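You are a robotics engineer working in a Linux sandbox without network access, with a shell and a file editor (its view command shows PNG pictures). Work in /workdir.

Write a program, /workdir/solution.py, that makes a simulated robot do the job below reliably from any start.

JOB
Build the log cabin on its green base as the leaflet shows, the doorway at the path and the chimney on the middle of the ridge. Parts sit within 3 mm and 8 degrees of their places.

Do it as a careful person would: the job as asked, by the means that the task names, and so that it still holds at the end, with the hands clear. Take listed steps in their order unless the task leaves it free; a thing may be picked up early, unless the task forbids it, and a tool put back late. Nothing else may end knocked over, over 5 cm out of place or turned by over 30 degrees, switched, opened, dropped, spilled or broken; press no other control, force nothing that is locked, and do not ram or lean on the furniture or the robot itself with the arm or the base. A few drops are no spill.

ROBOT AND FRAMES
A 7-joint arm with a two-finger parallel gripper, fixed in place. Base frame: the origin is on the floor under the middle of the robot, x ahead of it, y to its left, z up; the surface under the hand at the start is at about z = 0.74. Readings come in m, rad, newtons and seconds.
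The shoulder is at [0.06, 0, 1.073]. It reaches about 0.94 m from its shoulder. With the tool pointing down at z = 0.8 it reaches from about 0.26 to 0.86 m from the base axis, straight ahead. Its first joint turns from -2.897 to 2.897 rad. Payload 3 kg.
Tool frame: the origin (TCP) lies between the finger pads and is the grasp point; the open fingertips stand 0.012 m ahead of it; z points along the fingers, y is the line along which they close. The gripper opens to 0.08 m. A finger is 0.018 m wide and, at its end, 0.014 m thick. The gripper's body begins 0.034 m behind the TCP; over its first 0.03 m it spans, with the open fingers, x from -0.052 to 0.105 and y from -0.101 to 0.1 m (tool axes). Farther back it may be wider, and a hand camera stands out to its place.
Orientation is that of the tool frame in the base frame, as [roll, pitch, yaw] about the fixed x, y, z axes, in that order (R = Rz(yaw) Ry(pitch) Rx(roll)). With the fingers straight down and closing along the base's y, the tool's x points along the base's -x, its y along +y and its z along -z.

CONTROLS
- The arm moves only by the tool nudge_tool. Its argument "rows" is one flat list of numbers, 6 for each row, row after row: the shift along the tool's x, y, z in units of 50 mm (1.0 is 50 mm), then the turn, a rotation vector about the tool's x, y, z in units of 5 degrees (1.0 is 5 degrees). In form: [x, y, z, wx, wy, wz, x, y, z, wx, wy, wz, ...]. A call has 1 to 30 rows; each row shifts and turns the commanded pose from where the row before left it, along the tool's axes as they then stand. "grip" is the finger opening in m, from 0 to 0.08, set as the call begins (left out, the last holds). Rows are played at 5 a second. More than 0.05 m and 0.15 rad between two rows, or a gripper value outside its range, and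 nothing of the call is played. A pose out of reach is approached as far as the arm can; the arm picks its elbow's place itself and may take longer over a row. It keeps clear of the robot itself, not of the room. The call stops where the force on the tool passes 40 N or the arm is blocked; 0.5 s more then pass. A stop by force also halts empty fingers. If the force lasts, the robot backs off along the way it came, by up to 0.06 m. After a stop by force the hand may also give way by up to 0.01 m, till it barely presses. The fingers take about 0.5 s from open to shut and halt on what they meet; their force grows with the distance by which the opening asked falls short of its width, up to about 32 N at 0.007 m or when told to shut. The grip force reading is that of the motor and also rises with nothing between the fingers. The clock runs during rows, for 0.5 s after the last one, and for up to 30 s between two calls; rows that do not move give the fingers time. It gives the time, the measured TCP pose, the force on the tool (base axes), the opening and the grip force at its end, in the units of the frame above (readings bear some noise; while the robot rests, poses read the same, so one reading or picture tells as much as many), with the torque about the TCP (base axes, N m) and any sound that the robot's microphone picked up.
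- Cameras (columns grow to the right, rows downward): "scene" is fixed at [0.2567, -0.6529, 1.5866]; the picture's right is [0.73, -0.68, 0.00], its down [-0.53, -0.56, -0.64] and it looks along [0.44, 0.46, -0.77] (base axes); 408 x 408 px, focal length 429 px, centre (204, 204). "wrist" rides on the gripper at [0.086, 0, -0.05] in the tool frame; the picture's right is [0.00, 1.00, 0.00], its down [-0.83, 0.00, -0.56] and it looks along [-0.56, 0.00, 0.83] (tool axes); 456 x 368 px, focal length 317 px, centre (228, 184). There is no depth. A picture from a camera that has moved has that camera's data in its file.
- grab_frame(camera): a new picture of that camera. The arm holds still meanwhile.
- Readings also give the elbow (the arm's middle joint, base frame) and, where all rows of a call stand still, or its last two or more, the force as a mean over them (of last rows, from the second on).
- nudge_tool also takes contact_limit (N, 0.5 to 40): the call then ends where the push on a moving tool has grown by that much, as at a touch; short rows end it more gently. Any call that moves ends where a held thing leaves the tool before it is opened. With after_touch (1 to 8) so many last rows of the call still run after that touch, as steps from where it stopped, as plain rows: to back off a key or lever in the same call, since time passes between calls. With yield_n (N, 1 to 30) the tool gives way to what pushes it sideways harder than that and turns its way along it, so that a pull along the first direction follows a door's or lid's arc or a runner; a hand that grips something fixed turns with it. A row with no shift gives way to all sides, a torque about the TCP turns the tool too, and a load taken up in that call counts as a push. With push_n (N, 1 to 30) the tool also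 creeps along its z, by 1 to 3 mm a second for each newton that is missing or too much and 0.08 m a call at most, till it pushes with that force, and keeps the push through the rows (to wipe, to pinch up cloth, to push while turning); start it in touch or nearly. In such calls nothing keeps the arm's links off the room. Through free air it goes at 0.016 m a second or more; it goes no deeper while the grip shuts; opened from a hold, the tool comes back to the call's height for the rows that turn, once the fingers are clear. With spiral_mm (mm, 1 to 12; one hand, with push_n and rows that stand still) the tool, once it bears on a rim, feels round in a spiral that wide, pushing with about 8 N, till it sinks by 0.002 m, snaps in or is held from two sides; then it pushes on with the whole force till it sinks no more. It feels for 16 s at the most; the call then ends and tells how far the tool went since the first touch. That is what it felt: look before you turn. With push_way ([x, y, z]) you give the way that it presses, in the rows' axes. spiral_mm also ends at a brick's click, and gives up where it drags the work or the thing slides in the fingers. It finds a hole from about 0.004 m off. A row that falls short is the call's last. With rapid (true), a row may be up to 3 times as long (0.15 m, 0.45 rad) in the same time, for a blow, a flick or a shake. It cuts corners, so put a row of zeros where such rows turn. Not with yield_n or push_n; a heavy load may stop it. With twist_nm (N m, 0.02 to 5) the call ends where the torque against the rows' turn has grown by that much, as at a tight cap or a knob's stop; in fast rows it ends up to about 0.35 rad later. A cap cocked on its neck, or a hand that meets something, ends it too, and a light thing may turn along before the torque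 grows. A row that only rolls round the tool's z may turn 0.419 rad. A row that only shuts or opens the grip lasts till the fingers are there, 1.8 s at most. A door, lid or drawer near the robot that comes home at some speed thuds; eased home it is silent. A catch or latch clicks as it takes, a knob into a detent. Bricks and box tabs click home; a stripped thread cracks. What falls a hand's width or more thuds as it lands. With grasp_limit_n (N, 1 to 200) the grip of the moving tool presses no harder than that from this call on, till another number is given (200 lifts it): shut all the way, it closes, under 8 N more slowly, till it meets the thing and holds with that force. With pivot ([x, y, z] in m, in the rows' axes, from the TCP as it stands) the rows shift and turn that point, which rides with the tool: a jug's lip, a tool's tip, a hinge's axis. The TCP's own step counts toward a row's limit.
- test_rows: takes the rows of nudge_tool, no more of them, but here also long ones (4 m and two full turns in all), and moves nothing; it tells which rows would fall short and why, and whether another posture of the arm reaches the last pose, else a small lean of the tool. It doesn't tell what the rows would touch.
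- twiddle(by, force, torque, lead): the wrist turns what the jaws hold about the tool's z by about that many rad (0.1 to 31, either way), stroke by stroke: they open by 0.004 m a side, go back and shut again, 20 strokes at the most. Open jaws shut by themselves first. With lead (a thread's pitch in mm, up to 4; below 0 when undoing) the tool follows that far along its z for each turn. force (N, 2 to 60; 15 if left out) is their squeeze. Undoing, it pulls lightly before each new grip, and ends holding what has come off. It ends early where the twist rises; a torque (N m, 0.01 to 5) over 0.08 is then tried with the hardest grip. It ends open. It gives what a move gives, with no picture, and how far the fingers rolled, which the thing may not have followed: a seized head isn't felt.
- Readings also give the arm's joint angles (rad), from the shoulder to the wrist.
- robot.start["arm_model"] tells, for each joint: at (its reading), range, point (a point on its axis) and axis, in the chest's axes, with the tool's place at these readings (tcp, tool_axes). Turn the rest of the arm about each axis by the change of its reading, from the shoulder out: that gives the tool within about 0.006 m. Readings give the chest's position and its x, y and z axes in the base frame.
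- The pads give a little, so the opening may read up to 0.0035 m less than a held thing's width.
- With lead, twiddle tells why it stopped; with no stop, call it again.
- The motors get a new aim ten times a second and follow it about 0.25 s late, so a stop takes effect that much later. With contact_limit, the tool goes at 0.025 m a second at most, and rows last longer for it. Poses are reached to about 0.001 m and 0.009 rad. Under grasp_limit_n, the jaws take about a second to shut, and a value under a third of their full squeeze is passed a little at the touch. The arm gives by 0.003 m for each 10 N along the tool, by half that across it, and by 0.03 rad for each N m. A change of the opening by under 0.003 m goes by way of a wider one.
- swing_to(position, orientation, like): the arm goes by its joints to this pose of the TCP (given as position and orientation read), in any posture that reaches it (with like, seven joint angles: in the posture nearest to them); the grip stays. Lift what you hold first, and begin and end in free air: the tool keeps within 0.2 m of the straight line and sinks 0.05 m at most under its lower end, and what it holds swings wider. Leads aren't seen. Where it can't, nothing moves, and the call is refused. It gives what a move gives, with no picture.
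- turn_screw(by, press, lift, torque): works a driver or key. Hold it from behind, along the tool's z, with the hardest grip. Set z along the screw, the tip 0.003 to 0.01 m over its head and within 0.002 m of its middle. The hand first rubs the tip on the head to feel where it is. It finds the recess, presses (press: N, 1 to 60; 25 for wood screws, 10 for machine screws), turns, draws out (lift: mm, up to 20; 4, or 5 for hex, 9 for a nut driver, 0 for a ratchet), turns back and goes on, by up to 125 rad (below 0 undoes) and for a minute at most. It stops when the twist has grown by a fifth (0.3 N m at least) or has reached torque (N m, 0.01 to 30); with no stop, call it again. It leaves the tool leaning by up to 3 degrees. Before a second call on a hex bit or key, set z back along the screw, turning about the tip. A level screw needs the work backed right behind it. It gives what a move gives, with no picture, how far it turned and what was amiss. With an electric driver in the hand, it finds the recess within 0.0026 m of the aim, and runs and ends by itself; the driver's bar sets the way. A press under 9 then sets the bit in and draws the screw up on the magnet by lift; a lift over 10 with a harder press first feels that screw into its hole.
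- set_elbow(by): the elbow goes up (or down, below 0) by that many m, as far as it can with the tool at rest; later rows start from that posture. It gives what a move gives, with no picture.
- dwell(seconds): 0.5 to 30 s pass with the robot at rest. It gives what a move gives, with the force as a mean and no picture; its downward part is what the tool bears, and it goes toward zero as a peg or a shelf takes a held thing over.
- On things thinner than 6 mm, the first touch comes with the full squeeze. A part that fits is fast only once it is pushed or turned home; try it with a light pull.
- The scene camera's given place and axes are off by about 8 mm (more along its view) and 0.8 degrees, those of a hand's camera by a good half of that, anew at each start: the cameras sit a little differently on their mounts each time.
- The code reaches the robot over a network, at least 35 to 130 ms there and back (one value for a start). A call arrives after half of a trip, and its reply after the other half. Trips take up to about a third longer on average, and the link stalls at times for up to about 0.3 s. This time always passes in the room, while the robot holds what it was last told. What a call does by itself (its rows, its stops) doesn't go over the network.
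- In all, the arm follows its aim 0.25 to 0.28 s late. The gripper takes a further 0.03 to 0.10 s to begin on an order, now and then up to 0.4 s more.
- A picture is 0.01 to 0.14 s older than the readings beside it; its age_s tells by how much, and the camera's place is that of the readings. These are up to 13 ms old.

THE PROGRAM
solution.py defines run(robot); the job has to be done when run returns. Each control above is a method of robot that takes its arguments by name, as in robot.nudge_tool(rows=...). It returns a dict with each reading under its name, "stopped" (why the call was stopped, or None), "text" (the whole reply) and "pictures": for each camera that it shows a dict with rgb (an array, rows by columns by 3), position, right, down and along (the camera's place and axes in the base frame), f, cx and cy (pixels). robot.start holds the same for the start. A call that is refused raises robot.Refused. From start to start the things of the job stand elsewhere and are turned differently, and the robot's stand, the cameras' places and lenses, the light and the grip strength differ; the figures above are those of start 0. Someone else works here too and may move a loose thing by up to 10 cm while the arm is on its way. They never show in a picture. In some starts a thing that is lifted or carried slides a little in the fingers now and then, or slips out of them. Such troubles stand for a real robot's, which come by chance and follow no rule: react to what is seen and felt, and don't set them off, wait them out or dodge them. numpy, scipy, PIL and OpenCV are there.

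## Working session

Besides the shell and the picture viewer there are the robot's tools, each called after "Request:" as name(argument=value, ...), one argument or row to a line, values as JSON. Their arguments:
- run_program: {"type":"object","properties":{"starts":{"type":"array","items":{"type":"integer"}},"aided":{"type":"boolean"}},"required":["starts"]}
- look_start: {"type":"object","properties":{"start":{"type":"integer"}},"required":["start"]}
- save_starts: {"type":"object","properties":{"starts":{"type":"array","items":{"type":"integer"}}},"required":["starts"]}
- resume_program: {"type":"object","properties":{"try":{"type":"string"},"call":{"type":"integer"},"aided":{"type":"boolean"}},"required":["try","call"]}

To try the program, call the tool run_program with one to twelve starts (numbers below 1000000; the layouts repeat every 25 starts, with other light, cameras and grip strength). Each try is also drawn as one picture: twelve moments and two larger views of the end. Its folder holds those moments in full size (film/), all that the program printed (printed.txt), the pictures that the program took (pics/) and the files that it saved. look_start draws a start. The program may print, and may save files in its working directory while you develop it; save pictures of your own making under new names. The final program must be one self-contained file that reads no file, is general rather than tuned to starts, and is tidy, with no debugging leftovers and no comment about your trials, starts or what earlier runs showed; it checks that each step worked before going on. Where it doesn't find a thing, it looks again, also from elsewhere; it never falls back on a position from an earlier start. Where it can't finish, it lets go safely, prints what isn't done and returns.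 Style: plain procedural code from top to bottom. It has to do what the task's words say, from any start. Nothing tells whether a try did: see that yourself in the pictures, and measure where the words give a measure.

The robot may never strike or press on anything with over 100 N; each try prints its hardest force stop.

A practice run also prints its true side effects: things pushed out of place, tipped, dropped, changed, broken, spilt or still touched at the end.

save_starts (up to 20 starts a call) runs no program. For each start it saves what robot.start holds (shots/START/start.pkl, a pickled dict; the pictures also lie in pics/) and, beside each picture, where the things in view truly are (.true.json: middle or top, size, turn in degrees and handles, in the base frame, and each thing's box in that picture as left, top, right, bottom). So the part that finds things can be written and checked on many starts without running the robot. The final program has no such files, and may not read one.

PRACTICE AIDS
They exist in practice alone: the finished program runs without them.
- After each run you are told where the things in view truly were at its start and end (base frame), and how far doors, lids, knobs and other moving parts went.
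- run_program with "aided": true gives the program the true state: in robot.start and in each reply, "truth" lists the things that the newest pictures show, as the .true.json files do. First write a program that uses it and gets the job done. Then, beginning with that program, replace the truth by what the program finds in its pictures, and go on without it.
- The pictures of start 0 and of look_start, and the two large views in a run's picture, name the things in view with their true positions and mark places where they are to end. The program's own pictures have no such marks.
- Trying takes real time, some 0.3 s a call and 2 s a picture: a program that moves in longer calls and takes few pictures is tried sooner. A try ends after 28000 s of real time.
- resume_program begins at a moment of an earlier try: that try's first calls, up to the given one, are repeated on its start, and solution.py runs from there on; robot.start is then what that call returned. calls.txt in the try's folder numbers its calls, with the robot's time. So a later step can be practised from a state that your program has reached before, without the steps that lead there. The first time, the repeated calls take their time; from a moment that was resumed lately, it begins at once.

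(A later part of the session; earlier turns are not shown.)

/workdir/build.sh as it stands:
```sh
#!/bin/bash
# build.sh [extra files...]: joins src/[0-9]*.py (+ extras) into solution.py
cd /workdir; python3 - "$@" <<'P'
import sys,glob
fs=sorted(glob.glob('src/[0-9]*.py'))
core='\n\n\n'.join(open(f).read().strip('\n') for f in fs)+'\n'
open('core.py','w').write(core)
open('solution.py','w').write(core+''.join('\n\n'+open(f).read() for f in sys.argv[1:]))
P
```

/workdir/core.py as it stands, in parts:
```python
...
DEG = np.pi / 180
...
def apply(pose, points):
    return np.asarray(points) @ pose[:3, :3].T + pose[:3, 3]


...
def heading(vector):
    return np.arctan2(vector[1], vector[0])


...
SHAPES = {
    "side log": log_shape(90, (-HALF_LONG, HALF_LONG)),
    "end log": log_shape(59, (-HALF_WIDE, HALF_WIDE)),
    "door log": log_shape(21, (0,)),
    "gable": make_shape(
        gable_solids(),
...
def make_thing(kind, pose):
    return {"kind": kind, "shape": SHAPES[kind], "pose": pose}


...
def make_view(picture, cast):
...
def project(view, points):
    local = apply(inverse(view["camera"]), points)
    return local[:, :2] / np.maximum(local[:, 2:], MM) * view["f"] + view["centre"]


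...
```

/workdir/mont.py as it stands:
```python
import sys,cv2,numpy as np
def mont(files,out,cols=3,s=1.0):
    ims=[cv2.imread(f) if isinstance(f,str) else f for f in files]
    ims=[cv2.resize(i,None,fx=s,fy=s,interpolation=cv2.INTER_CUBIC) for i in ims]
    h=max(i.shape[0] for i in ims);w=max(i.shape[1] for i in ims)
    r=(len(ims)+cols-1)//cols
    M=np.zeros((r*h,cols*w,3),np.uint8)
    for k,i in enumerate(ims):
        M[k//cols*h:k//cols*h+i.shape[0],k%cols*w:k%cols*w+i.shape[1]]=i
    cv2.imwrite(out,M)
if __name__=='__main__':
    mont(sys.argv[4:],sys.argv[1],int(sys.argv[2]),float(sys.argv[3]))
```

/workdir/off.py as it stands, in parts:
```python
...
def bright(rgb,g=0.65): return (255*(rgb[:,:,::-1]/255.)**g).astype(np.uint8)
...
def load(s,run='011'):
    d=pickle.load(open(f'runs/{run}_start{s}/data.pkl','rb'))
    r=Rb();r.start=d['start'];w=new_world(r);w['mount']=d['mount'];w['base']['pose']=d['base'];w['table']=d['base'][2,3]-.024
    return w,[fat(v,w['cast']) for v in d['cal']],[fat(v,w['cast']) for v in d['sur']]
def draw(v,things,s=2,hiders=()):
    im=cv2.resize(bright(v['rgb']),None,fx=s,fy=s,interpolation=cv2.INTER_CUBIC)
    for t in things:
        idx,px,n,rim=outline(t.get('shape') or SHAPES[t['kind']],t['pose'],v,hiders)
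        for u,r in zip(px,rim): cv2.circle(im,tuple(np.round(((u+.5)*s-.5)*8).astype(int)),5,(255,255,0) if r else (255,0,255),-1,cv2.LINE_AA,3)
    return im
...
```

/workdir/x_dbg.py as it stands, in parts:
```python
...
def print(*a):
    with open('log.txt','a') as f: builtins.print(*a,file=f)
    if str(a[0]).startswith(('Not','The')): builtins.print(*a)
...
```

```bash
cd /workdir; cat >> off.py <<'E'
def dbg(run):
    D=[]
    with open(f'/workdir/runs/{run}/dbg.pkl' if run!='fake' else '/workdir/tmp/fake/dbg.pkl','rb') as f:
        while True:
            try: D.append(pickle.load(f))
            except EOFError: return D
def full(t): return dict(t,shape=t.get('shape') or SHAPES[t['kind']])
def show(d,s=1,label=''):
    im=draw(d['view'],[d['part']] if d['tag']!='end' else [],s);cv2.putText(im,f"{label} {d['tag']}",(3,14),0,.5,(255,255,255),1);return im
def world_of(D,i):
    d=D[i];return dict(cast=d['cast'],mount=d['mount'],base=make_thing('base',d['base']),leaflet=make_thing('leaflet',d['leaflet']),built=[full(t) for t in d['built']],loose=[full(t) for t in d['loose']],boards=D[0]['boards'],shoulder=d['shoulder'],lens=d['lens'],table=d['table'],tool=d['view']['tool'],aim=d['view']['tool'])
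E
cat > sv.py <<'E'
# sv.py cols scale run:i,j,k run:i ...
import sys
from off import *
ims=[]
for a in sys.argv[3:]:
    r,idx=a.split(':');D=dbg(r)
    ims+=[show(D[int(i)],1,r[-4:]+' '+i) for i in idx.split(',')]
mont(ims,'/workdir/tmp/a.png',int(sys.argv[1]),float(sys.argv[2]))
E
sed 's/stopped in row/row/; s/: the force on the tool//; s/changed by.*/touch/; s/  */ /g' runs/015_start0/log.txt > tmp/l.txt; wc tmp/l.txt; head -62 tmp/l.txt; python3 sv.py 3 1 015_start0:-1,-2,0,1,3,4
```

```text
  303  3703 19340 tmp/l.txt
cal [0. 0. 0.02 0. 0. 0. 0.85 0.86 0.77 0.82 0.84 0.81]
 chim 0.106 [ 490. -470.44 762.76] 0.9191359523876931
found 19 mount [-3.21 4.1 2.42 0.04 0.33 0.09] [709.15 -36.24 764.22]
door log t 46.6 from [618.88 123.57 758.55] grasp [0. 0. 8.] 0 0.062 True
 0 hover [-0.55 1.06 -0.37 0.14 0.31 1.15] [0.77 0.76 0.77 0.54]
 1 down [-0.03 -0.12 0.44 0.35 0. 0.02] [0.65] 0.555 [1.59 0.68 1.41 0.05 0.23 0.18] 1.0
 width 0.0414 32.0 [0.1, 0.2, 0.9]
 2 hold [-0.08 -0.34 0.64 -0.22 0. -0. ] 0.55 0.0
 3 hold [ 0.04 0.71 0.02 0.59 -0. 0. ] 0.39 0.0
 ready [ 0.31 0.11 6.49 0.17 -0.09 -0.39] [0.3, 0.2, 0.4]
 seat [ 0.52 -0.08 3.09 0.17 -0.09 -0.39] [0.1, 0.0, 1.0] [0.01, -0.01, -0.04] row 6 touch
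 4 hold [ 0.01 0.84 0.12 0.56 -0. 0.01] 0.39 0.008
 ready [-0.03 0.26 6.08 -0.17 0.09 0.01] [0.1, 0.6, 0.0]
 seat [ 0.07 0.28 -0.41 -0.06 0.09 0.01] [-0.7, -0.1, 0.9] [-0.02, 0.0, -0.05] row 10 touch
 5 placed [ 0.07 -0.85 1.47 0.08 0.25 -0.28] [0.75]
 6 base [-0.13 -0. -0. -0. 0. 0.02] 0 0.0
door log t 94.4 from [699.8 119.42 758.18] grasp [0. 0. 8.] 0 0.062 True
 7 hover [-0.27 0.54 -0.01 0.62 -0.64 -0.66] [0.84 0.83 0.82 0.55]
 8 down [ 0.16 -0.44 0.67 0.39 0.02 0.14] [0.73] 0.653 [-0.88 0.3 1.56 0.2 0.27 -0.09] 1.0
 width 0.0413 31.9 [-0.3, -0.1, -0.8]
 9 hold [-0.06 0.68 0.24 -0.13 0.01 -0.02] 0.51 0.131
 10 hold [ 0.01 0.18 0.38 -0.01 0. -0. ] 0.44 0.001
 ready [-0.21 0.14 6.04 -0.13 -0.21 0.13] [0.0, -0.5, -0.6]
 seat [ 0.77 0.77 0.44 -0.13 -0.21 0.13] [-0.1, -0.2, 0.7] [-0.02, 0.03, -0.04] row 8 touch
 11 placed [ 0.36 0.48 0.35 -0.18 0.48 0.66] [0.75]
 12 base [ 0.01 -0.09 -0. -0. -0. 0.05] 0 0.0
end log t 118.0 from [ 602.81 -228.97 758.54] grasp [0. 0. 7.] 0 0.034 True
 13 hover [ 0.1 -0.06 0.58 0. 0.22 0.09] [0.84 0.84 0.84 0.32]
 14 down [-0.1 0. 0.09 -0.03 0.01 0.01] [0.79] 0.688 [1.07 0.57 0.91 0.04 0.11 0.34] 1.0
 width 0.014 31.8 [-0.3, -0.5, 0.4]
 15 hold [-0.03 -0.35 -0.09 0. 0.09 0.17] 0.74 0.015
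 16 hold [-0.27 -0.39 -0.07 0. -0.44 0.16] 0.72 0.0
 ready [ 0.36 -0.31 6.49 -0.02 0.18 0.1 ] [0.5, -0.6, 0.5]
 seat [ 0.46 -0.21 0.69 -0.02 0.18 0.1 ] [-0.1, -0.4, 0.5] [-0.04, 0.03, 0.01] row 10 touch
 17 placed [ 0.58 -0.01 0.34 -0.25 0.37 0.16] [0.69]
 18 base [-0.06 -0.12 -0. -0. 0. 0.05] 0 0.0
side log t 144.1 from [693.65 263.82 758.34] grasp [-15. 0. 7.] 0 0.034 True
 19 hover [ 0.13 0.23 0.66 0.77 -0.02 0.04] [0.85 0.86 0.86 0.34]
 20 down [-0.04 -0.05 0.11 0.2 0.04 0.04] [0.81] 0.777 [ 0.02 -0.12 1.43 0.36 -0.08 0.37] 1.0
 width 0.0138 31.8 [-0.6, -0.1, -0.4]
 21 hold [-0.38 -0.03 0.01 0. 0.43 -0.01] 0.72 0.0
 22 hold [-0.19 0.24 0.1 0. 0.24 -0.15] 0.65 0.0
 ready [0.4 0.81 7.19 0.21 0.08 0.13] [-0.3, -0.2, 0.2]
 seat [0. 0.6 0.39 0.21 0.08 0.13] [0.0, 0.1, 0.0] [0.0, 0.01, -0.02] row 9 touch
 23 placed [-0.53 0.49 0.98 0.17 0.12 0.07] [0.87]
 24 base [ 0.17 -0.17 -0. -0. 0. -0.01] 0 0.002
side log t 176.0 from [648.68 264.46 758.71] grasp [-15. 0. 7.] 0 0.034 True
 25 hover [0.03 0.41 0.16 0.79 0. 0.08] [0.86 0.86 0.86 0.33]
 26 down [0.23 0.05 0.08 0.43 0.11 0.02] [0.77] 0.684 [-0.26 -0.02 0.4 0.54 -0.13 0.05] 1.0
 width 0.0138 31.8 [-0.7, 0.1, -1.2]
 27 hold [-0.1 -0.14 0.08 0. -0.06 0.06] 0.72 0.0
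 28 hold [ 0.01 0.13 -0.07 0. 0.18 -0.1 ] 0.64 0.0
 ready [ 0.22 -0.01 6.8 0.02 -0.1 -0.04] [0.7, 0.1, -0.5]
 seat [-0.89 -0.56 0.65 0.03 0.13 -0.1 ] [0.3, -0.3, 0.9] [-0.02, -0.01, 0.0] row 10 touch
 29 placed [-0.87 -0.46 1.03 0.18 0.05 -0.06] [0.83]
 30 base [ 0.1 -0.01 -0. -0. 0. 0. ] 0 0.003
door log t 203.3 from [753.37 128.52 758.28] grasp [0. 0. 8.] 0 0.062 True
 31 hover [ 0.23 -0.13 0.12 0.19 0.08 0.4 ] [0.77 0.77 0.77 0.52]
 32 down [-0.03 -0.17 0.32 -0.08 0.15 0.2 ] [0.74] 0.722 [-0.87 -0.63 0.12 0.06 -0.07 0.4 ] 1.0
 width 0.0412 32.2 [-1.2, 0.0, -0.8]
 33 hold [-0.03 0.43 1. 0.16 -0. 0. ] 0.66 0.055
 34 hold [ 0. 0.32 0.72 0.2 -0. 0.01] 0.57 0.001
```

View /workdir/tmp/a.png

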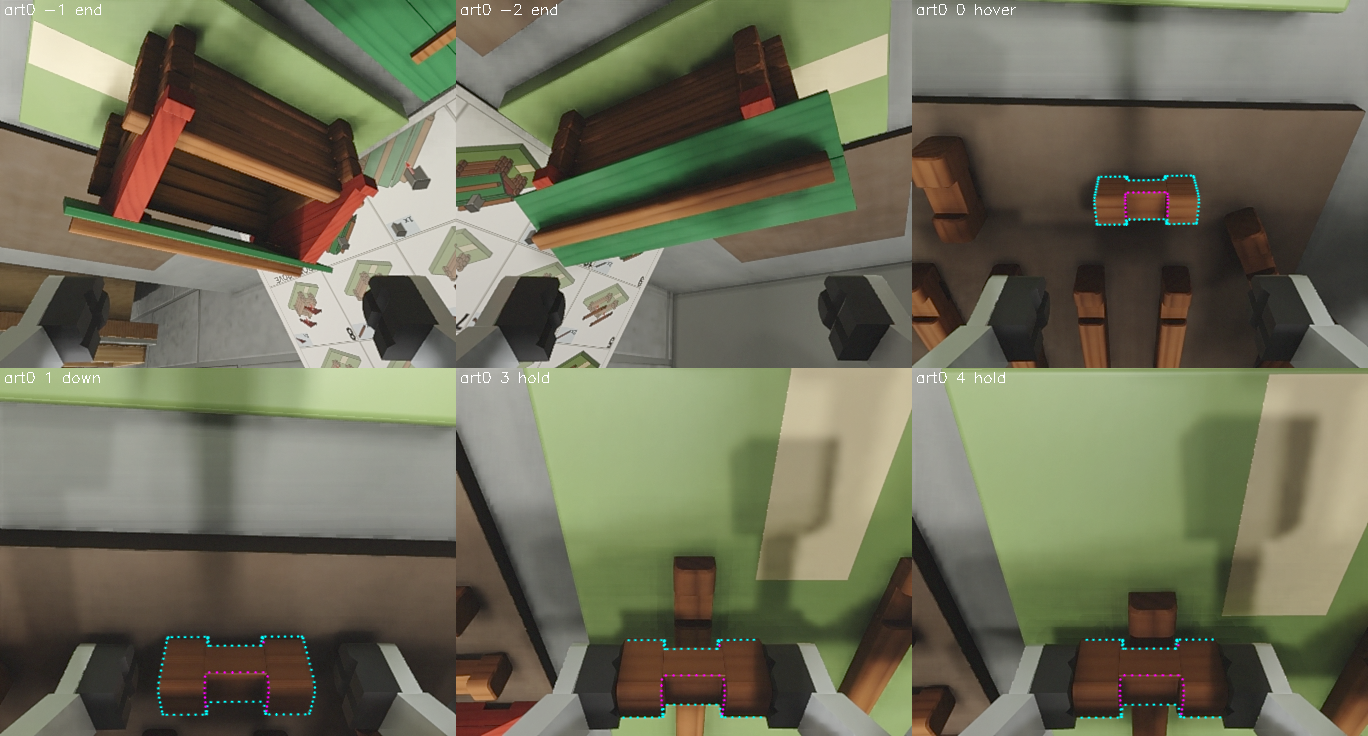

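```bash
cd /workdir && cat > lg.sh <<'E'
#!/bin/bash
sed 's/stopped in row/row/; s/: the force on the tool//; s/changed by.*/touch/; s/  */ /g; s/\[ /[/g' /workdir/runs/$1/log.txt
E
chmod +x lg.sh; ./lg.sh 015_start0 | awk '/^gable/{p=1} p' | grep -v -E "ready|width" | cut -c1-140 | head -70;  ./lg.sh 015_start0 | awk '/^[a-z].* t /{if(k)printf "%s:%d ",k,n;k=$1;n=0} /seat/{n++} END{print k":"n}'; ./lg.sh 015_start7 | awk '/^[a-z].* t /{if(k)printf "%s:%d ",k,n;k=$1;n=0} /seat/{n++} END{print k":"n}'
```

```text
gable t 479.4 from [737.81 -229. 771.05] grasp [0. 0. 9.] 0 0.034 True
 89 hover [-0.14 0.03 0.34 -0.02 0.2 0.09] [0.96 0.96 0.96 0.03]
 90 down [0.05 0.01 0.06 -0.1 0.08 -0.01] [0.92] 0.855 [-0.58 0.06 1.35 -0.29 -0.05 0.2 ] 1.0
 91 hold [0.07 -0.3 -0.06 -0.01 -0.12 0.15] 0.92 0.038
 92 hold [-0.01 -0.03 -0.04 -0.01 -0.09 0.09] 0.83 0.0
 seat [-0.78 0.4 2.32 -0.09 -0.06 0.04] [-0.3, -0.1, 0.8] [-0.07, 0.0, 0.01] row 7 touch
 93 hold [-0.15 -0.03 -0.15 -0.01 -0.24 0.07] 0.8 0.004
 seat [0.21 -0.45 2.13 0.09 0.17 0.09] [0.6, 0.9, 1.3] [-0.06, 0.0, -0.01] row 7 touch
 94 hold [0.05 -0.41 0.01 -0.01 -0.1 0.16] 0.87 0.0
 seat [0.63 0.33 2.12 -0.21 -0.18 0.09] [0.0, -1.0, 0.4] [-0.07, 0.01, 0.0] row 8 touch
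 95 hold [0.21 -0.12 -0.21 -0.01 -0.28 0.09] 0.85 0.0
 seat [-0.87 -0.2 2.12 -0.09 -0.06 -0.19] [0.2, 0.2, 0.6] [-0.05, 0.02, 0.0] row 10 touch
 96 hold [0.29 -0.33 -0.28 -0. -0.26 0.09] 0.84 0.0
 seat [0.5 0.37 6.12 0.09 0.05 -0.08] [0.2, -0.3, -0.6] [-0.02, 0.0, 0.0] row 6 touch
 97 hold [-0.19 -0.27 -0.3 -0. -0.23 0.08] 0.82 0.002
 seat [-0.36 -1.46 2.23 0.09 0.17 -0.08] [-0.2, 1.2, 0.9] [0.0, 0.0, -0.04] row 9 touch
 98 hold [0.13 -0.25 -0.12 0. -0.14 0.05] 0.88 0.0
 seat [0.49 1.12 2.42 -0.21 -0.06 0.04] [0.0, 0.2, 1.9] [-0.04, 0.04, 0.01] row 9 touch
 99 hold [0.31 -0.42 -0.22 0. -0.2 0.09] 0.84 0.01
 seat [-1.53 -2.39 6.83 0.21 0.17 0.04] [-0.7, 0.6, 0.7] [-0.05, 0.0, -0.03] row 6 touch
 100 hold [0.04 -0.07 -0.2 0. -0.23 0. ] 0.85 0.0
 seat [1.06 -0.62 6.22 0.09 -0.12 0.04] [0.4, 0.5, 1.3] [0.1, -0.01, -0.01] row 4 touch
 101 hold [-0.21 -0.18 -0.12 -0. -0.13 0.07] 0.86 0.0
 seat [-1.36 1.55 2.13 -0.32 0.23 -0.08] [-0.4, -1.2, 0.5] [0.0, 0.0, -0.01] row 9 touch
 102 placed [-0.23 1.3 1.22 -0.17 0. -0.1 ] [0.89]
 103 base [0.15 -0.25 -0. 0. 0. 0.01] 0 0.001
gable t 566.8 from [842.93 -333.94 766.9 ] grasp [-22.39 0. 0.58] 20 0.034 True
 104 hover [-0.97 0.18 0.36 0.1 0.32 0.13] [0.75 0.75 0.69 0.11]
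 105 down [0.21 0.04 -0.07 -0.02 0.02 -0.1 ] [0.76] 0.795 [0.28 -0.88 0.17 -0.23 0.17 -0.24] 1.0
 106 hold [0. 0.27 0.09 0.03 0.24 -0.1 ] 0.85 0.0
 107 hold [0.42 -0.2 -0.03 -0.02 -0.21 0.07] 0.9 0.01
 seat [0.46 -0.09 6.36 -0.09 0.23 0.06] [-0.3, 0.6, 1.0] [-0.04, 0.02, 0.0] row 4 touch
 108 hold [0.05 -0.07 -0.13 -0.01 -0.11 0.03] 0.93 0.004
 seat [0.05 0.33 6.27 0.3 -0.06 0.15] [-0.1, 0.2, 0.1] [0.0, -0.01, -0.01] row 4 touch
 109 hold [0.02 -0.11 -0.18 -0.01 -0.19 0.03] 0.91 0.004
 seat [1.86 -0.01 6.07 -0.09 -0.06 -0.11] [-0.5, 0.3, 1.3] [-0.01, 0.01, -0.02] row 4 touch
 110 hold [0.07 0.01 -0.15 -0. -0.08 0.01] 0.91 0.003
 seat [-2.78 1.04 1.67 -0.09 -0.06 -0.11] [-0.6, -0.6, 1.9] [-0.06, -0.03, 0.01] row 10 touch
 111 placed [-2.28 0.89 1.43 -0.07 0.42 -0.26] [0.92]
 112 base [0.51 -0.45 -0. 0. -0. 0.03] 0 0.001
roof panel t 608.4 from [646.86 -476.07 760.5 ] grasp [-26. 0. 12.5] 0 0.033 True
 113 hover [0.36 0.22 0.43 -0.49 -0.13 0.02] [0.92 0.92 0.92 0.03]
 114 down [-0.98 -0.09 0.01 0.1 -0.31 0.02] [0.81] 0.711 [0.15 -2. 0.07 -0.01 0.2 0.14] 1.0
 115 hold [-0.2 0.3 0.09 -0.01 0.05 -0.04] 0.65 0.0
 116 hold [-0.08 -0.04 -0.34 0. 0.2 0.11] 0.81 0.128
 seat [-0.1 -0.34 5.01 0.17 -0.03 0.02] [-0.1, -0.7, 0.5] [0.01, -0.02, -0.01] row 6 touch
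 117 hold [-0.29 0.04 -0.03 0.02 -0.03 0.02] 0.74 0.009
 seat [-0.32 0.16 4.91 0.11 -0.01 -0.23] [-0.6, 0.8, 1.6] [0.07, 0.03, -0.04] row 6 touch
 118 hold [-0.24 0.12 -0.01 0.03 -0.08 0.02] 0.7 0.068
 seat [1.38 1.49 4.84 0.4 -0.12 -0.04] [-1.0, 0.9, 0.7] [0.04, 0.02, -0.07] row 6 touch
 119 hold [-0.06 0.07 0.08 0.02 0.04 0.02] 0.72 0.021
 seat [-0.15 0.88 4.94 0. 0.03 -0.08] [-0.2, 0.3, 0.9] [0.06, -0.05, 0.02] row 5 touch
 120 hold [-0.45 0.14 0.02 0.03 0.18 -0.01] 0.73 0.051
 seat [0.6 0.47 4.66 0.29 -0.11 0.17] [0.0, 0.7, 0.9] [0.04, 0.02, -0.03] row 7 touch
 121 hold [-0.21 0.14 0.02 0.03 -0.06 -0.03] 0.71 0.015
 seat [0.03 -0.47 4.65 0.17 -0.12 -0.04] [-0.8, 1.0, 1.0] [0.04, -0.02, 0.0] row 7 touch
 122 hold [-0.5 0. -0.13 0.02 -0.01 0.02] 0.73 0.015
 seat [1.29 0.73 4.78 0.11 -0.09 -0.09] [-0.5, 0.0, 0.4] [0.06, -0.02, 0.01] row 6 touch
 123 hold [-0.24 0.16 0.04 0.03 -0.09 -0.03] 0.71 0.024
 seat [-0.98 -1.03 4.73 0.11 -0.03 0.02] [0.1, 1.3, 0.6] [0.05, -0.03, 0.0] row 6 touch
 124 hold [-0.18 0.01 0.05 0.03 0.02 0. ] 0.69 0.017
 seat [1.15 -1.32 4.82 -0.11 -0.11 0.17] [0.0, 0.7, 0.4] [0.06, 0.03, 0.0] row 6 touch
 125 hold [-0.45 0.21 0.08 0.03 -0.09 -0.08] 0.68 0.018
 seat [-1.11 1.32 4.76 0.23 -0.15 0.01] [0.6, 0.1, 1.0] [0.04, -0.01, -0.05] row 7 touch
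 126 placed [-0.63 0.47 0.42 -0.01 -0.16 0.46] [0.03]
 127 base [0.09 -0.15 0. 0. 0. 0.03] 0 0.033
roof panel t 716.0 from [601.28 -372.95 760.76] grasp [-26. 0. 12.5] 0 0.033 True
 128 hover [0.74 0.13 -0.17 -0.1 0.13 -0.06] [0.92 0.92 0.92 0.07]
 129 down [-0.25 -0.07 -0.02 -0.49 -0.09 0.12] [0.65] 0.372 [0.07 0.3 1.38 -0.27 0.16 0.23] 1.0
 130 hold [-0.85 0.21 0.08 0.01 0.04 -0.06] 0.56 0.0
door:2 door:1 end:1 side:1 side:1 door:1 door:1 end:2 side:1 side:2 end:3 end:1 side:1 side:1 gable:10 gable:4 roof:10 roof:10 chimney:2
door:1 door:0 door:1 end:1 side:1 side:1 door:1 door:1 door:1 door:1 door:1 door:6 door:1 door:1 door:10 end:1 side:1 side:1 end:10 end:10 side:10 side:1 gable:7 gable:10 roof:10 roof:0 roof:0 roof:0 roof:0 roof:0 roof:0 roof:0 roof:0
```

```bash
cd /workdir && ./lg.sh 015_start7 | grep -v -E "ready|base|hover|down" | cut -c1-125 | awk 'NR>2 && NR<100' | sed 's/\] \[[-0-9.]*, [-0-9.]*, [-0-9.]*\] \[[-0-9.]*, [-0-9.]*, [-0-9.]*\]/]/'
```

```text
found 19 mount [-5.03 -1.89 -2.75 -0.33 -0.01 -0.05] [622.74 -87.97 763.67]
door log t 48.2 from [572.79 58.6 757.79] grasp [0. 0. 8.] 0 0.062 True
 width 0.0414 27.1 [0.4, 0.4, -0.8]
 2 hold [-0.03 0.02 0.33 0.22 -0.01 0.02] 0.6 0.0
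 3 hold [-0. -0.15 0.07 0.02 -0.01 0.01] 0.65 0.036
 seat [0.18 0.43 -0.09 0.06 0.09 -0.13] row 9 touch
 4 placed [0.31 0.05 0.01 -0.33 0.01 0.02] [0.78]
door log t 84.7 from [631.93 86.12 757.48] grasp [0. 0. 8.] 0 0.062 True
 width 0.0413 26.7 [-0.8, 0.0, 0.3]
 8 hold [-0.04 1.28 0.47 0.61 -0. 0.01] 0.53 0.093
door log t 105.0 from [693.61 58.66 757.92] grasp [0. 0. 8.] 0 0.062 True
 width 0.0414 27.1 [-1.0, -0.1, -0.5]
 11 hold [-0.01 0.12 0.56 0.46 0. -0.01] 0.63 0.067
 12 hold [-0.1 0.04 0.33 0.3 -0. 0.01] 0.61 0.005
 seat [0.5 0.69 -0.58 0.08 -0.21 0.16] row 10 touch
 13 placed [0.2 -0.94 1.24 0.04 0.14 -0.11] [0.79]
end log t 131.6 from [642.31 -278.51 758.07] grasp [0. 0. 7.] 0 0.034 True
 width 0.0139 26.6 [-0.9, 0.5, 0.1]
 17 hold [0.03 -0.09 0.05 0. 0.15 0.03] 0.81 0.07
 18 hold [0.02 -0.18 0.04 0. 0.13 0.07] 0.7 0.0
 seat [-0.2 -0.35 0.61 0.02 0.14 0.05] row 9 touch
 19 placed [0.41 -0.5 0.94 -0.09 -0.16 -0.05] [0.76]
side log t 154.9 from [551.55 218.05 758.23] grasp [-15. 0. 7.] 0 0.034 True
 width 0.014 27.4 [1.0, 0.1, 0.6]
 23 hold [0.1 -0.08 -0.02 0. -0.48 0.1 ] 0.73 0.0
 24 hold [0.24 0.04 -0.15 -0. -0.44 0.05] 0.66 0.0
 seat [0.48 -0.13 1.54 0.09 0.08 0.04] row 9 touch
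 25 placed [0. 0.24 0.04 0.19 -0.06 0.28] [0.79]
side log t 182.9 from [686.46 216.81 758.46] grasp [-15. 0. 7.] 0 0.034 True
 width 0.0138 26.6 [0.2, 0.3, -0.2]
 29 hold [0.01 -0.08 0.09 0. -0.09 0.07] 0.73 0.0
 30 hold [0.17 -0.04 -0.09 0. -0.38 0. ] 0.68 0.003
 seat [-0.06 0.32 1.14 -0.32 0.02 0.1 ] row 9 touch
 31 placed [-0.09 0.3 0.84 -0.26 0.25 0.16] [0.81]
door log t 209.6 from [493.05 102.5 758.15] grasp [0. 0. 8.] 0 0.062 True
 width 0.0413 27.2 [0.4, -0.9, 1.0]
 35 hold [0.07 -0.51 0.39 0.28 -0. 0.01] 0.63 0.0
 36 hold [0.09 -0.81 0.15 0.27 -0.01 0.02] 0.64 0.01
 seat [-0.34 -0.15 0.3 0.12 0.09 -0.02] row 8 touch
 37 placed [-0.26 -0.68 0.33 0.17 0.02 0.14] [0.67]
door log t 236.4 from [629.31 51.12 755.12] grasp [-14. -8. 0.] 90 0.039 False
 width 0.0184 27.1 [0.5, -0.4, 0.6]
 41 hold [0.5 -0.09 -0.01 0. 0. 0.01] 0.35 0.0
 42 hold [0.09 -0.03 0. 0. 0. -0.01] 0.46 0.059
 seat [0.33 -0.52 -0.28 -0.03 0.28 -0.06] row 8 touch
 43 placed [0.32 -0.15 -0.2 0.03 0.94 0.46] [0.8]
door log t 259.4 from [403.52 89.7 747.19] grasp [-14. -8. 0.] 90 0.039 False
 width 0.0185 27.1 [-0.3, 0.4, 0.3]
 46 hold [0.88 -0.49 0.01 0. 0. 0.36] 0.54 0.055
 47 hold [0.61 -0.25 -0. 0. 0. 0.22] 0.49 0.073
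 seat [0.36 0.02 0.28 0.03 -0.24 0.09] row 9 touch
 48 placed [0.99 -0.15 0.56 0. 0.23 0.31] [0.79]
door log t 279.7 from [403.43 90.24 746.66] grasp [-14. -8. 0.] 90 0.039 False
 width 0.0183 27.1 [0.8, -0.6, 0.9]
 51 hold [0.63 -0.25 0.02 -0. -0. 0.17] 0.49 0.062
 52 hold [0.8 -0.21 -0.01 -0. -0. 0.15] 0.47 0.072
 seat [-0.09 -0.14 0.04 -0.03 -0.24 0.11] row 10 touch
 53 placed [0.45 0.27 0.2 -0.06 -0.13 0.41] [0.76]
door log t 300.2 from [403.03 89.92 746.81] grasp [-14. -8. 0.] 90 0.039 False
 width 0.0182 27.5 [0.1, 0.1, -0.3]
 56 hold [0.01 -0.06 -0.01 0. 0. 0.13] 0.46 0.065
 57 hold [-0.28 0.08 -0.01 0. 0. 0.01] 0.48 0.079
 seat [0.03 -0.52 0.38 0.09 -0.13 -0.11] row 9 touch
 58 placed [0.28 -0.01 0.4 0.06 0.41 0.56] [0.79]
door log t 322.5 from [403.08 90.27 747.19] grasp [-14. -8. 0.] 90 0.039 False
 width 0.0185 27.0 [0.2, -0.9, -0.9]
 61 hold [-0.81 0.21 -0. -0. -0. 0.11] 0.54 0.051
 62 hold [-0.6 0.17 -0.02 -0. 0. 0.13] 0.53 0.084
 seat [0.04 -2.85 0.27 -0.09 -0.12 -0.06] row 6 touch
 63 hold [-0.59 0.14 -0.02 -0. 0. 0.19] 0.47 0.0
 seat [-0.41 -2.65 0.06 -0.09 -0.12 -0.06] row 6 touch
 64 hold [-0.43 0.16 -0.05 0. 0. 0.2 ] 0.45 0.0
 seat [0.35 -2.52 -0.13 0.09 0.05 0.05] row 6 touch
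 65 hold [-0.52 0.17 -0.03 -0. 0. 0.16] 0.56 0.0
 seat [-0.66 -2.52 -0.52 0.09 0.05 0.05] row 8 touch
 66 hold [-0.66 0.17 -0.04 0. 0. 0.21] 0.48 0.0
 seat [0.22 -2.42 0.21 0.09 0.05 0.05] row 6 touch
 67 hold [-0.77 0.13 -0.01 -0. 0. 0.13] 0.42 0.0
 seat [-0.02 -2.42 0.05 0.09 0.05 0.05] row 8 touch
 68 placed [0.55 -0.11 0.25 0.08 0.03 0.46] [0.81]
door log t 368.0 from [403.11 89.95 749.09] grasp [23.9 -9.9 0. ] 90 0.039 False
 width 0.0186 26.9 [-0.4, -0.2, 0.6]
 71 hold [0.12 -0.52 -0.02 -0. 0. -0.54] 0.8 0.0
 72 hold [0.32 0.22 -0.34 0.02 -0.02 -0.49] 0.67 0.0
 seat [0.37 0.7 0.23 -0.03 0.07 0.44] row 9 touch
 73 placed [0.82 0.66 -0.2 -1.62 0.02 -0.97] [0.87]
door log t 392.6 from [402.76 90.53 761.05] grasp [21.19 0. 7.71] 50 0.034 False
 width 0.014 27.2 [0.5, 0.1, 0.0]
 76 hold [-0.35 -0.16 0.07 0.01 -0.12 0.01] 0.66 0.0
 77 hold [-0.32 0.02 0.5 -0. -0.04 -0. ] 0.95 0.029
 seat [-0.03 0.07 0.83 -0.21 -0.03 -0.16] row 8 touch
 78 placed [-0.31 0.11 0.27 -0.06 -0.14 0.05] [0.8]
door log t 419.3 from [403.06 89.89 750. ] grasp [0. 0. 8.] 0 0.062 True
 width 0.0414 27.5 [0.0, -0.5, 0.0]
 81 hold [0.03 -0.19 0.05 0.16 -0. 0. ] 0.7 0.0
 82 hold [0.06 -1.63 -1.11 -0.17 -0. 0.01] 0.61 0.042
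 seat [-0.2 0.07 2.9 -0.08 0.02 0.1 ] row 6 touch
```

```bash
cd /workdir && ./lg.sh 015_start7 | awk '/t 419.3/{p=1} p' | grep -v -E "ready|base|hover|down|width|miss|chim" | sed 's/\] \[[-0-9.]*, [-0-9.]*, [-0-9.]*\] \[[-0-9.]*, [-0-9.]*, [-0-9.]*\]/]/' | cut -c1-100 | awk '/^[a-z]/{n=0} {n++; if(n<7||/placed/)print}' | head -75
```

```text
door log t 419.3 from [403.06 89.89 750. ] grasp [0. 0. 8.] 0 0.062 True
 81 hold [0.03 -0.19 0.05 0.16 -0. 0. ] 0.7 0.0
 82 hold [0.06 -1.63 -1.11 -0.17 -0. 0.01] 0.61 0.042
 seat [-0.2 0.07 2.9 -0.08 0.02 0.1 ] row 6 touch
 83 hold [-0.01 -1.48 -1.19 0.16 -0. -0. ] 0.42 0.011
 seat [0.29 -0.16 2.9 -0.08 0.02 0.1 ] row 5 touch
 92 placed [-0.79 0. 0.46 0.15 -0.12 -0.47] [0.61]
end log t 497.2 from [507.4 -278.37 757.7 ] grasp [0. 0. 7.] 0 0.034 True
 96 hold [-0.07 -0.11 -0.08 0. -0. 0.03] 0.85 0.043
 97 hold [-0.47 -0.1 -0. 0. 0.17 0.04] 0.58 0.0
 seat [-0.22 -0.1 1.1 0.09 0.01 -0.01] row 10 touch
 98 placed [-0.02 -0.27 1.14 0.02 0.05 -0.2 ] [0.73]
side log t 522.7 from [477.36 237.49 757.34] grasp [-15. 0. 7.] 0 0.034 True
 102 hold [-0.31 -0.06 -0.14 0. 0.23 0.06] 0.77 0.0
 103 hold [-0.2 0.38 0.13 -0. -0.49 -0.13] 0.59 0.011
 seat [0.18 0.14 1.53 -0.03 -0.12 -0.02] row 10 touch
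 104 placed [-0.24 0.35 0.83 -0.2 0.22 0.06] [0.7]
side log t 552.1 from [638.4 248.2 758.26] grasp [-15. 0. 7.] 0 0.026000000000000002 True
 108 hold [-0.16 -0.03 0.14 -0. -0.05 0.06] 0.75 0.0
 109 hold [-0.46 0.17 0.21 -0. -0.11 -0.04] 0.63 0.017
 seat [0.51 -0.01 1.35 0.09 -0.06 -0.3 ] row 10 touch
 110 placed [-0.15 0.18 0.92 -0.81 0.23 -0.16] [0.73]
end log t 584.2 from [552.31 -278.5 757.89] grasp [0. 0. 7.] 0 0.034 True
 114 hold [0.13 0.05 -0.21 -0. -0.48 0. ] 0.3 0.132
 115 hold [-0.12 0.07 -0.25 -0. -0.45 -0.02] 0.2 0.001
 seat [0.72 0.82 8.37 -0.21 -0.06 0.05] row 4 touch
 116 hold [-0.24 -0.07 -0.08 -0. -0.19 0.02] 0.24 0.0
 seat [0.78 0.31 7.97 -0.21 -0.06 -0.01] row 4 touch
 125 placed [-0.77 1.39 1.3 -0.35 0.16 0.04] [0.63]
end log t 673.4 from [597.53 -278.46 757.72] grasp [0. 0. 7.] 0 0.034 True
 129 hold [-0.71 -0.03 -0.16 -0. -0.26 0.02] 0.35 0.151
 130 hold [-0.17 0.07 -0.16 -0. -0.24 -0.03] 0.28 0.002
 seat [0.4 -0.05 7.32 -0.04 -0.03 0.05] row 4 touch
 131 hold [-0.03 -0.05 -0.07 0. -0.03 0.01] 0.27 0.011
 seat [-0. -0.02 7.42 0.02 -0.03 0.11] row 4 touch
 140 placed [-1.45 0.62 1.31 -0.25 0.08 -0.2 ] [0.64]
side log t 730.8 from [596.93 217.63 757.84] grasp [-15. 0. 7.] 0 0.034 True
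 144 hold [-0.02 -0.08 0.1 -0. -0.28 0.04] 0.54 0.0
 145 hold [-0.82 0.15 0.16 -0. 0.57 -0.08] 0.49 0.135
 seat [0.12 -0.68 2.91 -0.03 0.48 -0.13] row 8 touch
 146 hold [-0.25 -0.1 0.44 0. 0.81 0.07] 0.34 0.203
 seat [0.8 -0.17 3.11 -0.21 0.08 0.16] row 9 touch
 155 placed [-0.47 0.06 -0.49 -0.48 0.7 -0.53] [0.24]
side log t 832.5 from [795.97 258.1 754.47] grasp [-16.22 0. 6.89] 10 0.034 True
 159 hold [-0.29 0.05 -0.13 0. 0.06 -0.05] 0.83 0.0
 160 hold [0.08 0.19 -0.21 0.01 0.02 -0.12] 0.56 0.116
 seat [-0.27 -0.17 1.41 -0.09 0.2 -0.15] row 9 touch
 161 placed [-0.5 0.03 1.18 -0.07 0.22 -0.25] [0.58]
gable t 864.0 from [415.8 -268.71 760.6 ] grasp [0. 0. 9.] 0 0.034 True
 165 hold [-0.21 -0.11 -0.07 -0.01 -0.07 0.07] 0.93 0.038
 166 hold [-0.23 0.03 0.06 0. -0.22 -0.03] 0.79 0.144
 seat [0.15 -0.19 1.94 0.32 -0.17 -0. ] row 10 touch
 167 hold [0. -0.08 0.4 -0. 0.34 0.03] 0.85 0.223
 seat [-0.18 -0.66 1.94 -0.38 -0.12 -0.01] row 9 touch
 173 placed [-0.05 1.11 2.61 -0.1 0.33 0.28] [0.81]
gable t 921.6 from [740.88 -282.38 770.08] grasp [-4.1 0. 13.28] 20 0.034 True
 177 hold [-0.65 0.13 -0.21 0.02 -0.18 -0.08] 0.95 0.059
 178 hold [0.25 -0.22 0.02 -0.02 -0.18 0.07] 0.87 0.119
 seat [-0.05 0.55 6.82 0.24 0.04 0.26] row 3 touch
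 179 hold [0.05 -0.06 1. -0.01 1.19 0.02] 0.28 0.103
 seat [-0.17 -0.13 6.93 0.03 -0.02 -0.22] row 4 touch
 188 placed [0.08 0.67 0.49 -0.4 0.05 -0.53] [0.26]
roof panel t 1012.3 from [661. -431.43 760.24] grasp [-26. 0. 12.5] 0 0.033 True
 192 hold [0.01 0.36 -0.05 0.03 0.24 -0.14] 0.8 0.0
 193 hold [-0.2 -0.02 0.05 0.02 0.19 0.01] 0.76 0.001
 seat [-0.19 0.13 6.18 0.23 0.12 -0.16] row 4 touch
 194 hold [0.05 0.15 -0.12 0.01 0.3 -0.04] 0.8 0.0
 seat [0.61 -0.12 6.08 -0.12 0.06 -0.06] row 5 touch
 203 placed [-0.53 -0.21 -0.03 0.04 -0.21 0.04] [0.03]
roof panel t 1091.8 from [548.65 -560.14 755.99] grasp [-26. 0. 12.5] 0 0.033 True
roof panel t 1101.1 from [550.12 -560.29 755.79] grasp [-26. 0. 12.5] 0 0.033 True
roof panel t 1108.0 from [548.62 -560.54 756.09] grasp [-26. 0. 12.5] 0 0.033 True
roof panel t 1114.5 from [548.89 -560.36 756.33] grasp [-26. 0. 12.5] 0 0.033 True
roof panel t 1120.6 from [547.48 -560.68 756.46] grasp [-26. 0. 12.5] 0 0.033 True
roof panel t 1127.6 from [550.47 -560.24 755.28] grasp [-26. 0. 12.5] 0 0.033 True
```

```bash
cd /workdir && python3 sv.py 4 .85 015_start7:81,82,113,114,129,145,146,155,179,188,206,207;  ./lg.sh 015_start7 | grep -A3 -E " 20[56] hover"
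```

```text
 205 hover [1.99 0.02 -0.23 -0.27 0.43 -0.05] [0.82 0.81 0.14 0.02]
 206 down [-0.52 -0.21 0.07 0.19 -0.04 -0.06] [0.78] 0.786 [-18.07 22.29 -47.34 4.38 -0.6 -2.48] 0.0
roof panel t 1101.1 from [550.12 -560.29 755.79] grasp [-26. 0. 12.5] 0 0.033 True
 207 hover [-1.6 -0.13 0.4 -1.03 -0.29 -0.02] [0.86 0.86 0.41 0.17]
```

View /workdir/tmp/a.png

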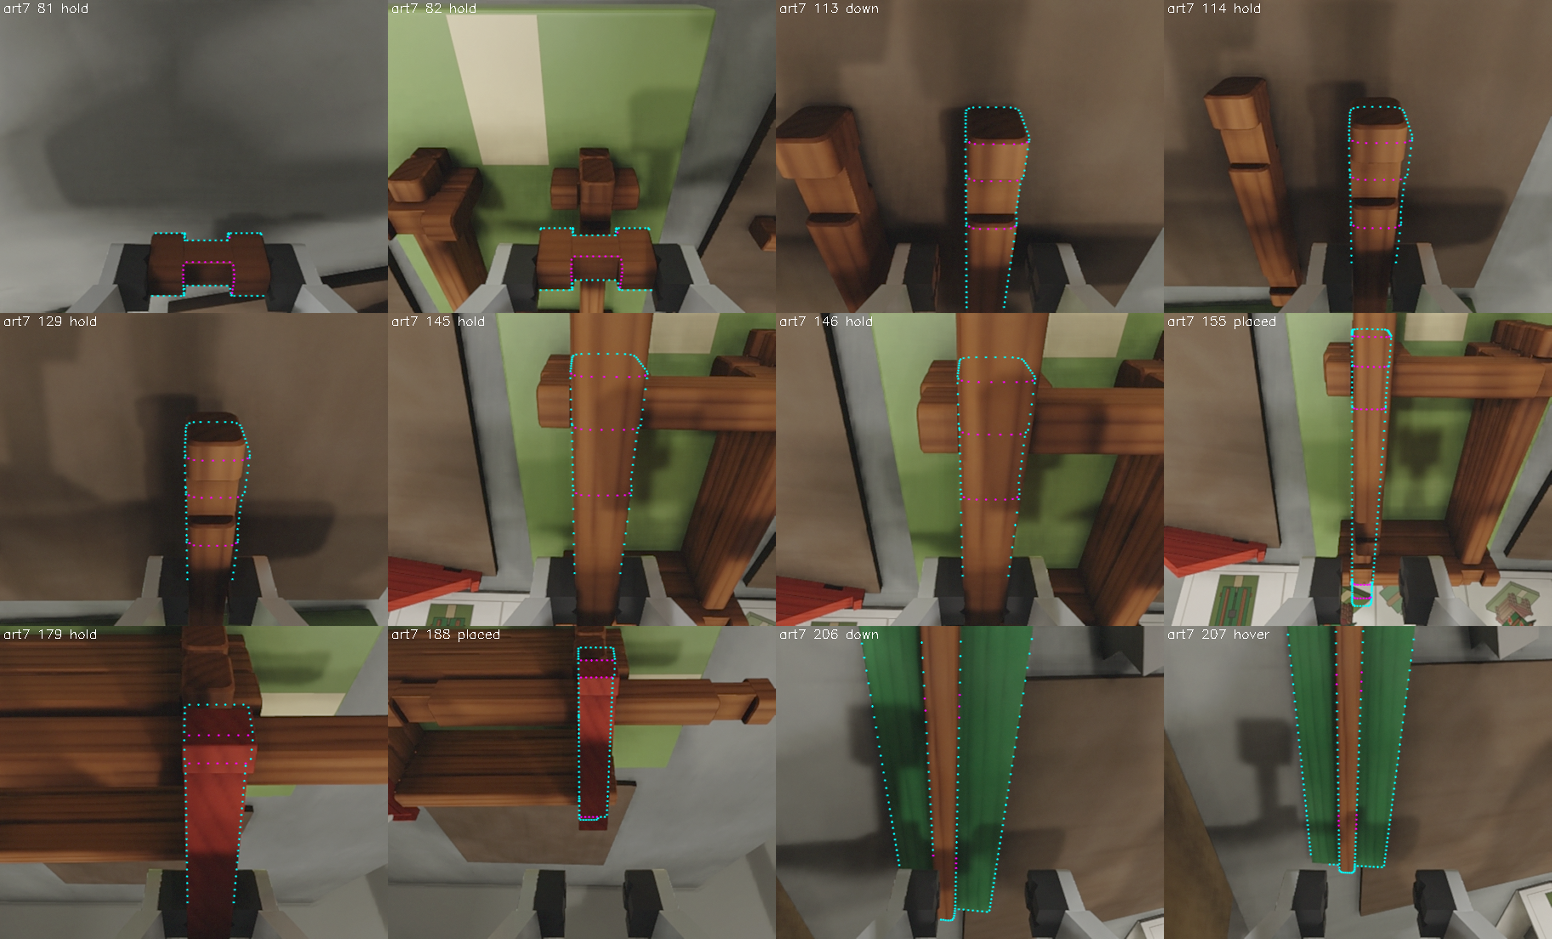

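```bash
cd /workdir
ls runs/015_start7/film; python3 - <<'E'
from off import *
w,C,S=load(7)
f=sorted(glob.glob('runs/015_start7/film/*'))
ims=[cv2.resize(cv2.imread(x),(456,368)) for x in f[-3:]]+[bright(S[5]['rgb']),bright(S[6]['rgb']),cv2.resize(bright(w['robot'].start['pictures']['scene']['rgb']),(456,368))]
mont(ims,'tmp/a.png',3,1.1)
D=dbg('015_start7');print(D[206]['leaflet'],D[206]['view']['tool'],D[205]['view']['tool'])
E
```

```text
00_0s.png
01_42s.png
02_89s.png
03_132s.png
04_188s.png
05_265s.png
06_411s.png
07_568s.png
08_738s.png
09_864s.png
10_1010s.png
11_1152s.png
[[ 1.   -0.03  0.    0.79]
 [ 0.03  1.    0.   -0.1 ]
 [ 0.    0.    1.    0.74]
 [ 0.    0.    0.    1.  ]] [[-1.   -0.03  0.01  0.54]
 [-0.03  0.97  0.23 -0.56]
 [-0.02  0.23 -0.97  0.82]
 [ 0.    0.    0.    1.  ]] [[-1.   -0.08 -0.01  0.54]
 [-0.07  0.96  0.27 -0.55]
 [-0.01  0.27 -0.96  0.83]
 [ 0.    0.    0.    1.  ]]
```

View /workdir/tmp/a.png

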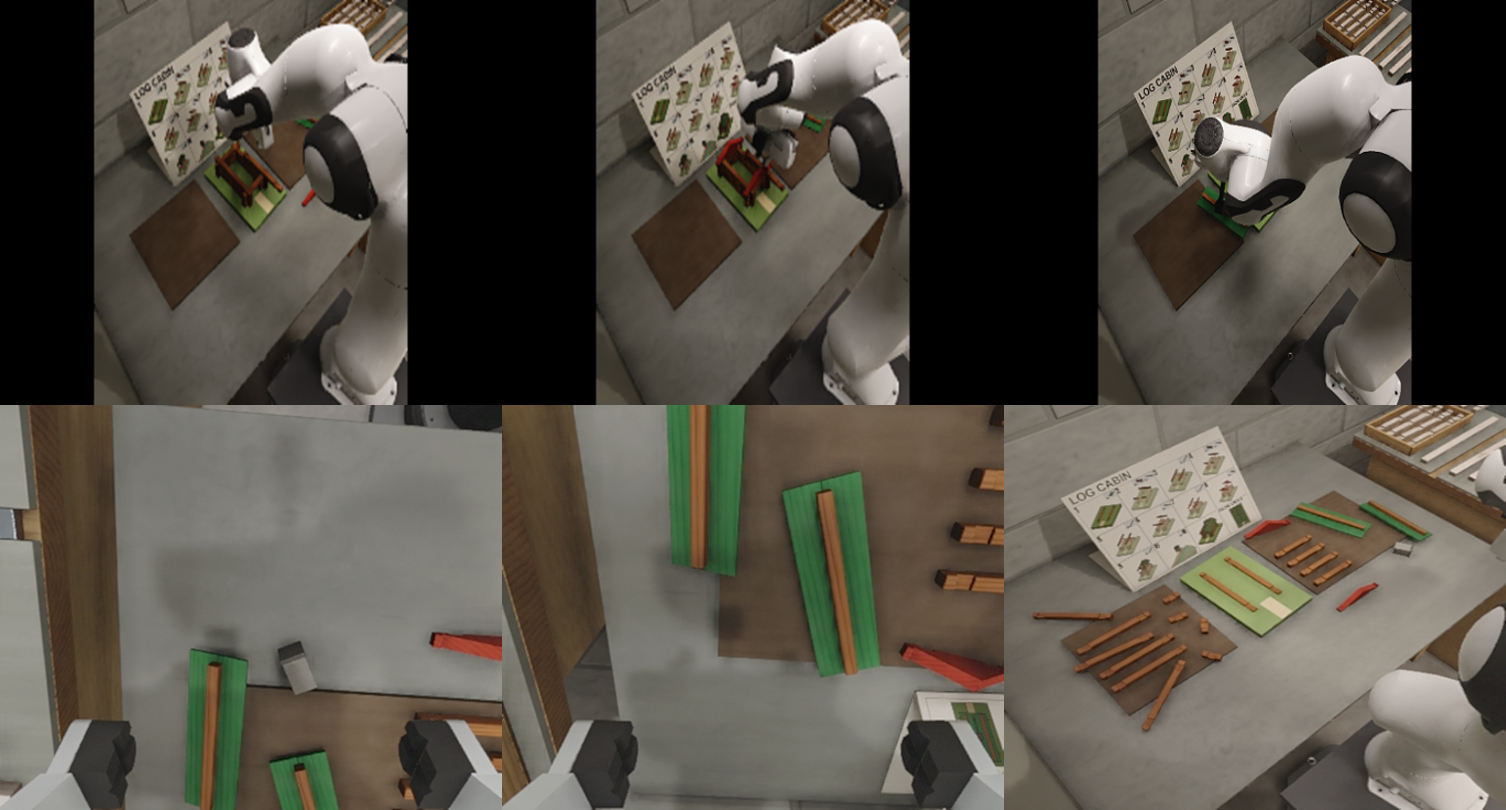

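```bash
cd /workdir && cat > tmp/t8.py <<'E'
import sys; sys.path.insert(0,'/workdir')
from off import *
W=pickle.load(open('tmp/W.pkl','rb'))
ims=[]
def line(im,v,F,a,b,c):
    p=project(v,apply(F,np.linspace(a,b,60)))
    for u in p: cv2.circle(im,tuple(np.clip(u,-999,999).round().astype(int)),1,c,-1)
for s in (7,2,4,24):
    w,C,S=load(s);F=W[s][0]['pose'];print(s,F[:2,3],heading(F[:3,0])/DEG,[round(heading(b['pose'][:3,0])/DEG,1) for b in W[s][1]])
    sc=make_view(w['robot'].start['pictures']['scene'],w['cast']);wr=make_view(w['robot'].start['pictures']['wrist'],w['cast']);wr['camera']=wr['nominal']@w['mount']
    for v in (S[5],S[6],sc):
        im=bright(v['rgb']).copy()
        line(im,v,F,(-.6,-.57,0),(.2,-.57,0),(0,255,0))
        line(im,v,F,(-.6,-.57,.11),(.2,-.57,.11),(0,0,255))
        line(im,v,F,(-.6,.56,0),(.2,.56,0),(0,255,0))
        ims.append(cv2.resize(im,(456,368)))
mont(ims,'tmp/a.png',3,1)
E
python3 tmp/t8.py
```

```text
7 [ 0.79 -0.1 ] 1.2019297731546723 [np.float64(0.3), np.float64(89.4)]
2 [0.8  0.01] 0.052692468002650025 [np.float64(87.0), np.float64(0.1)]
4 [ 0.8  -0.09] -0.12596021215252853 [np.float64(89.9), np.float64(89.9)]
24 [0.68 0.58] 42.90102388709271 [np.float64(44.2), np.float64(45.0)]
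```

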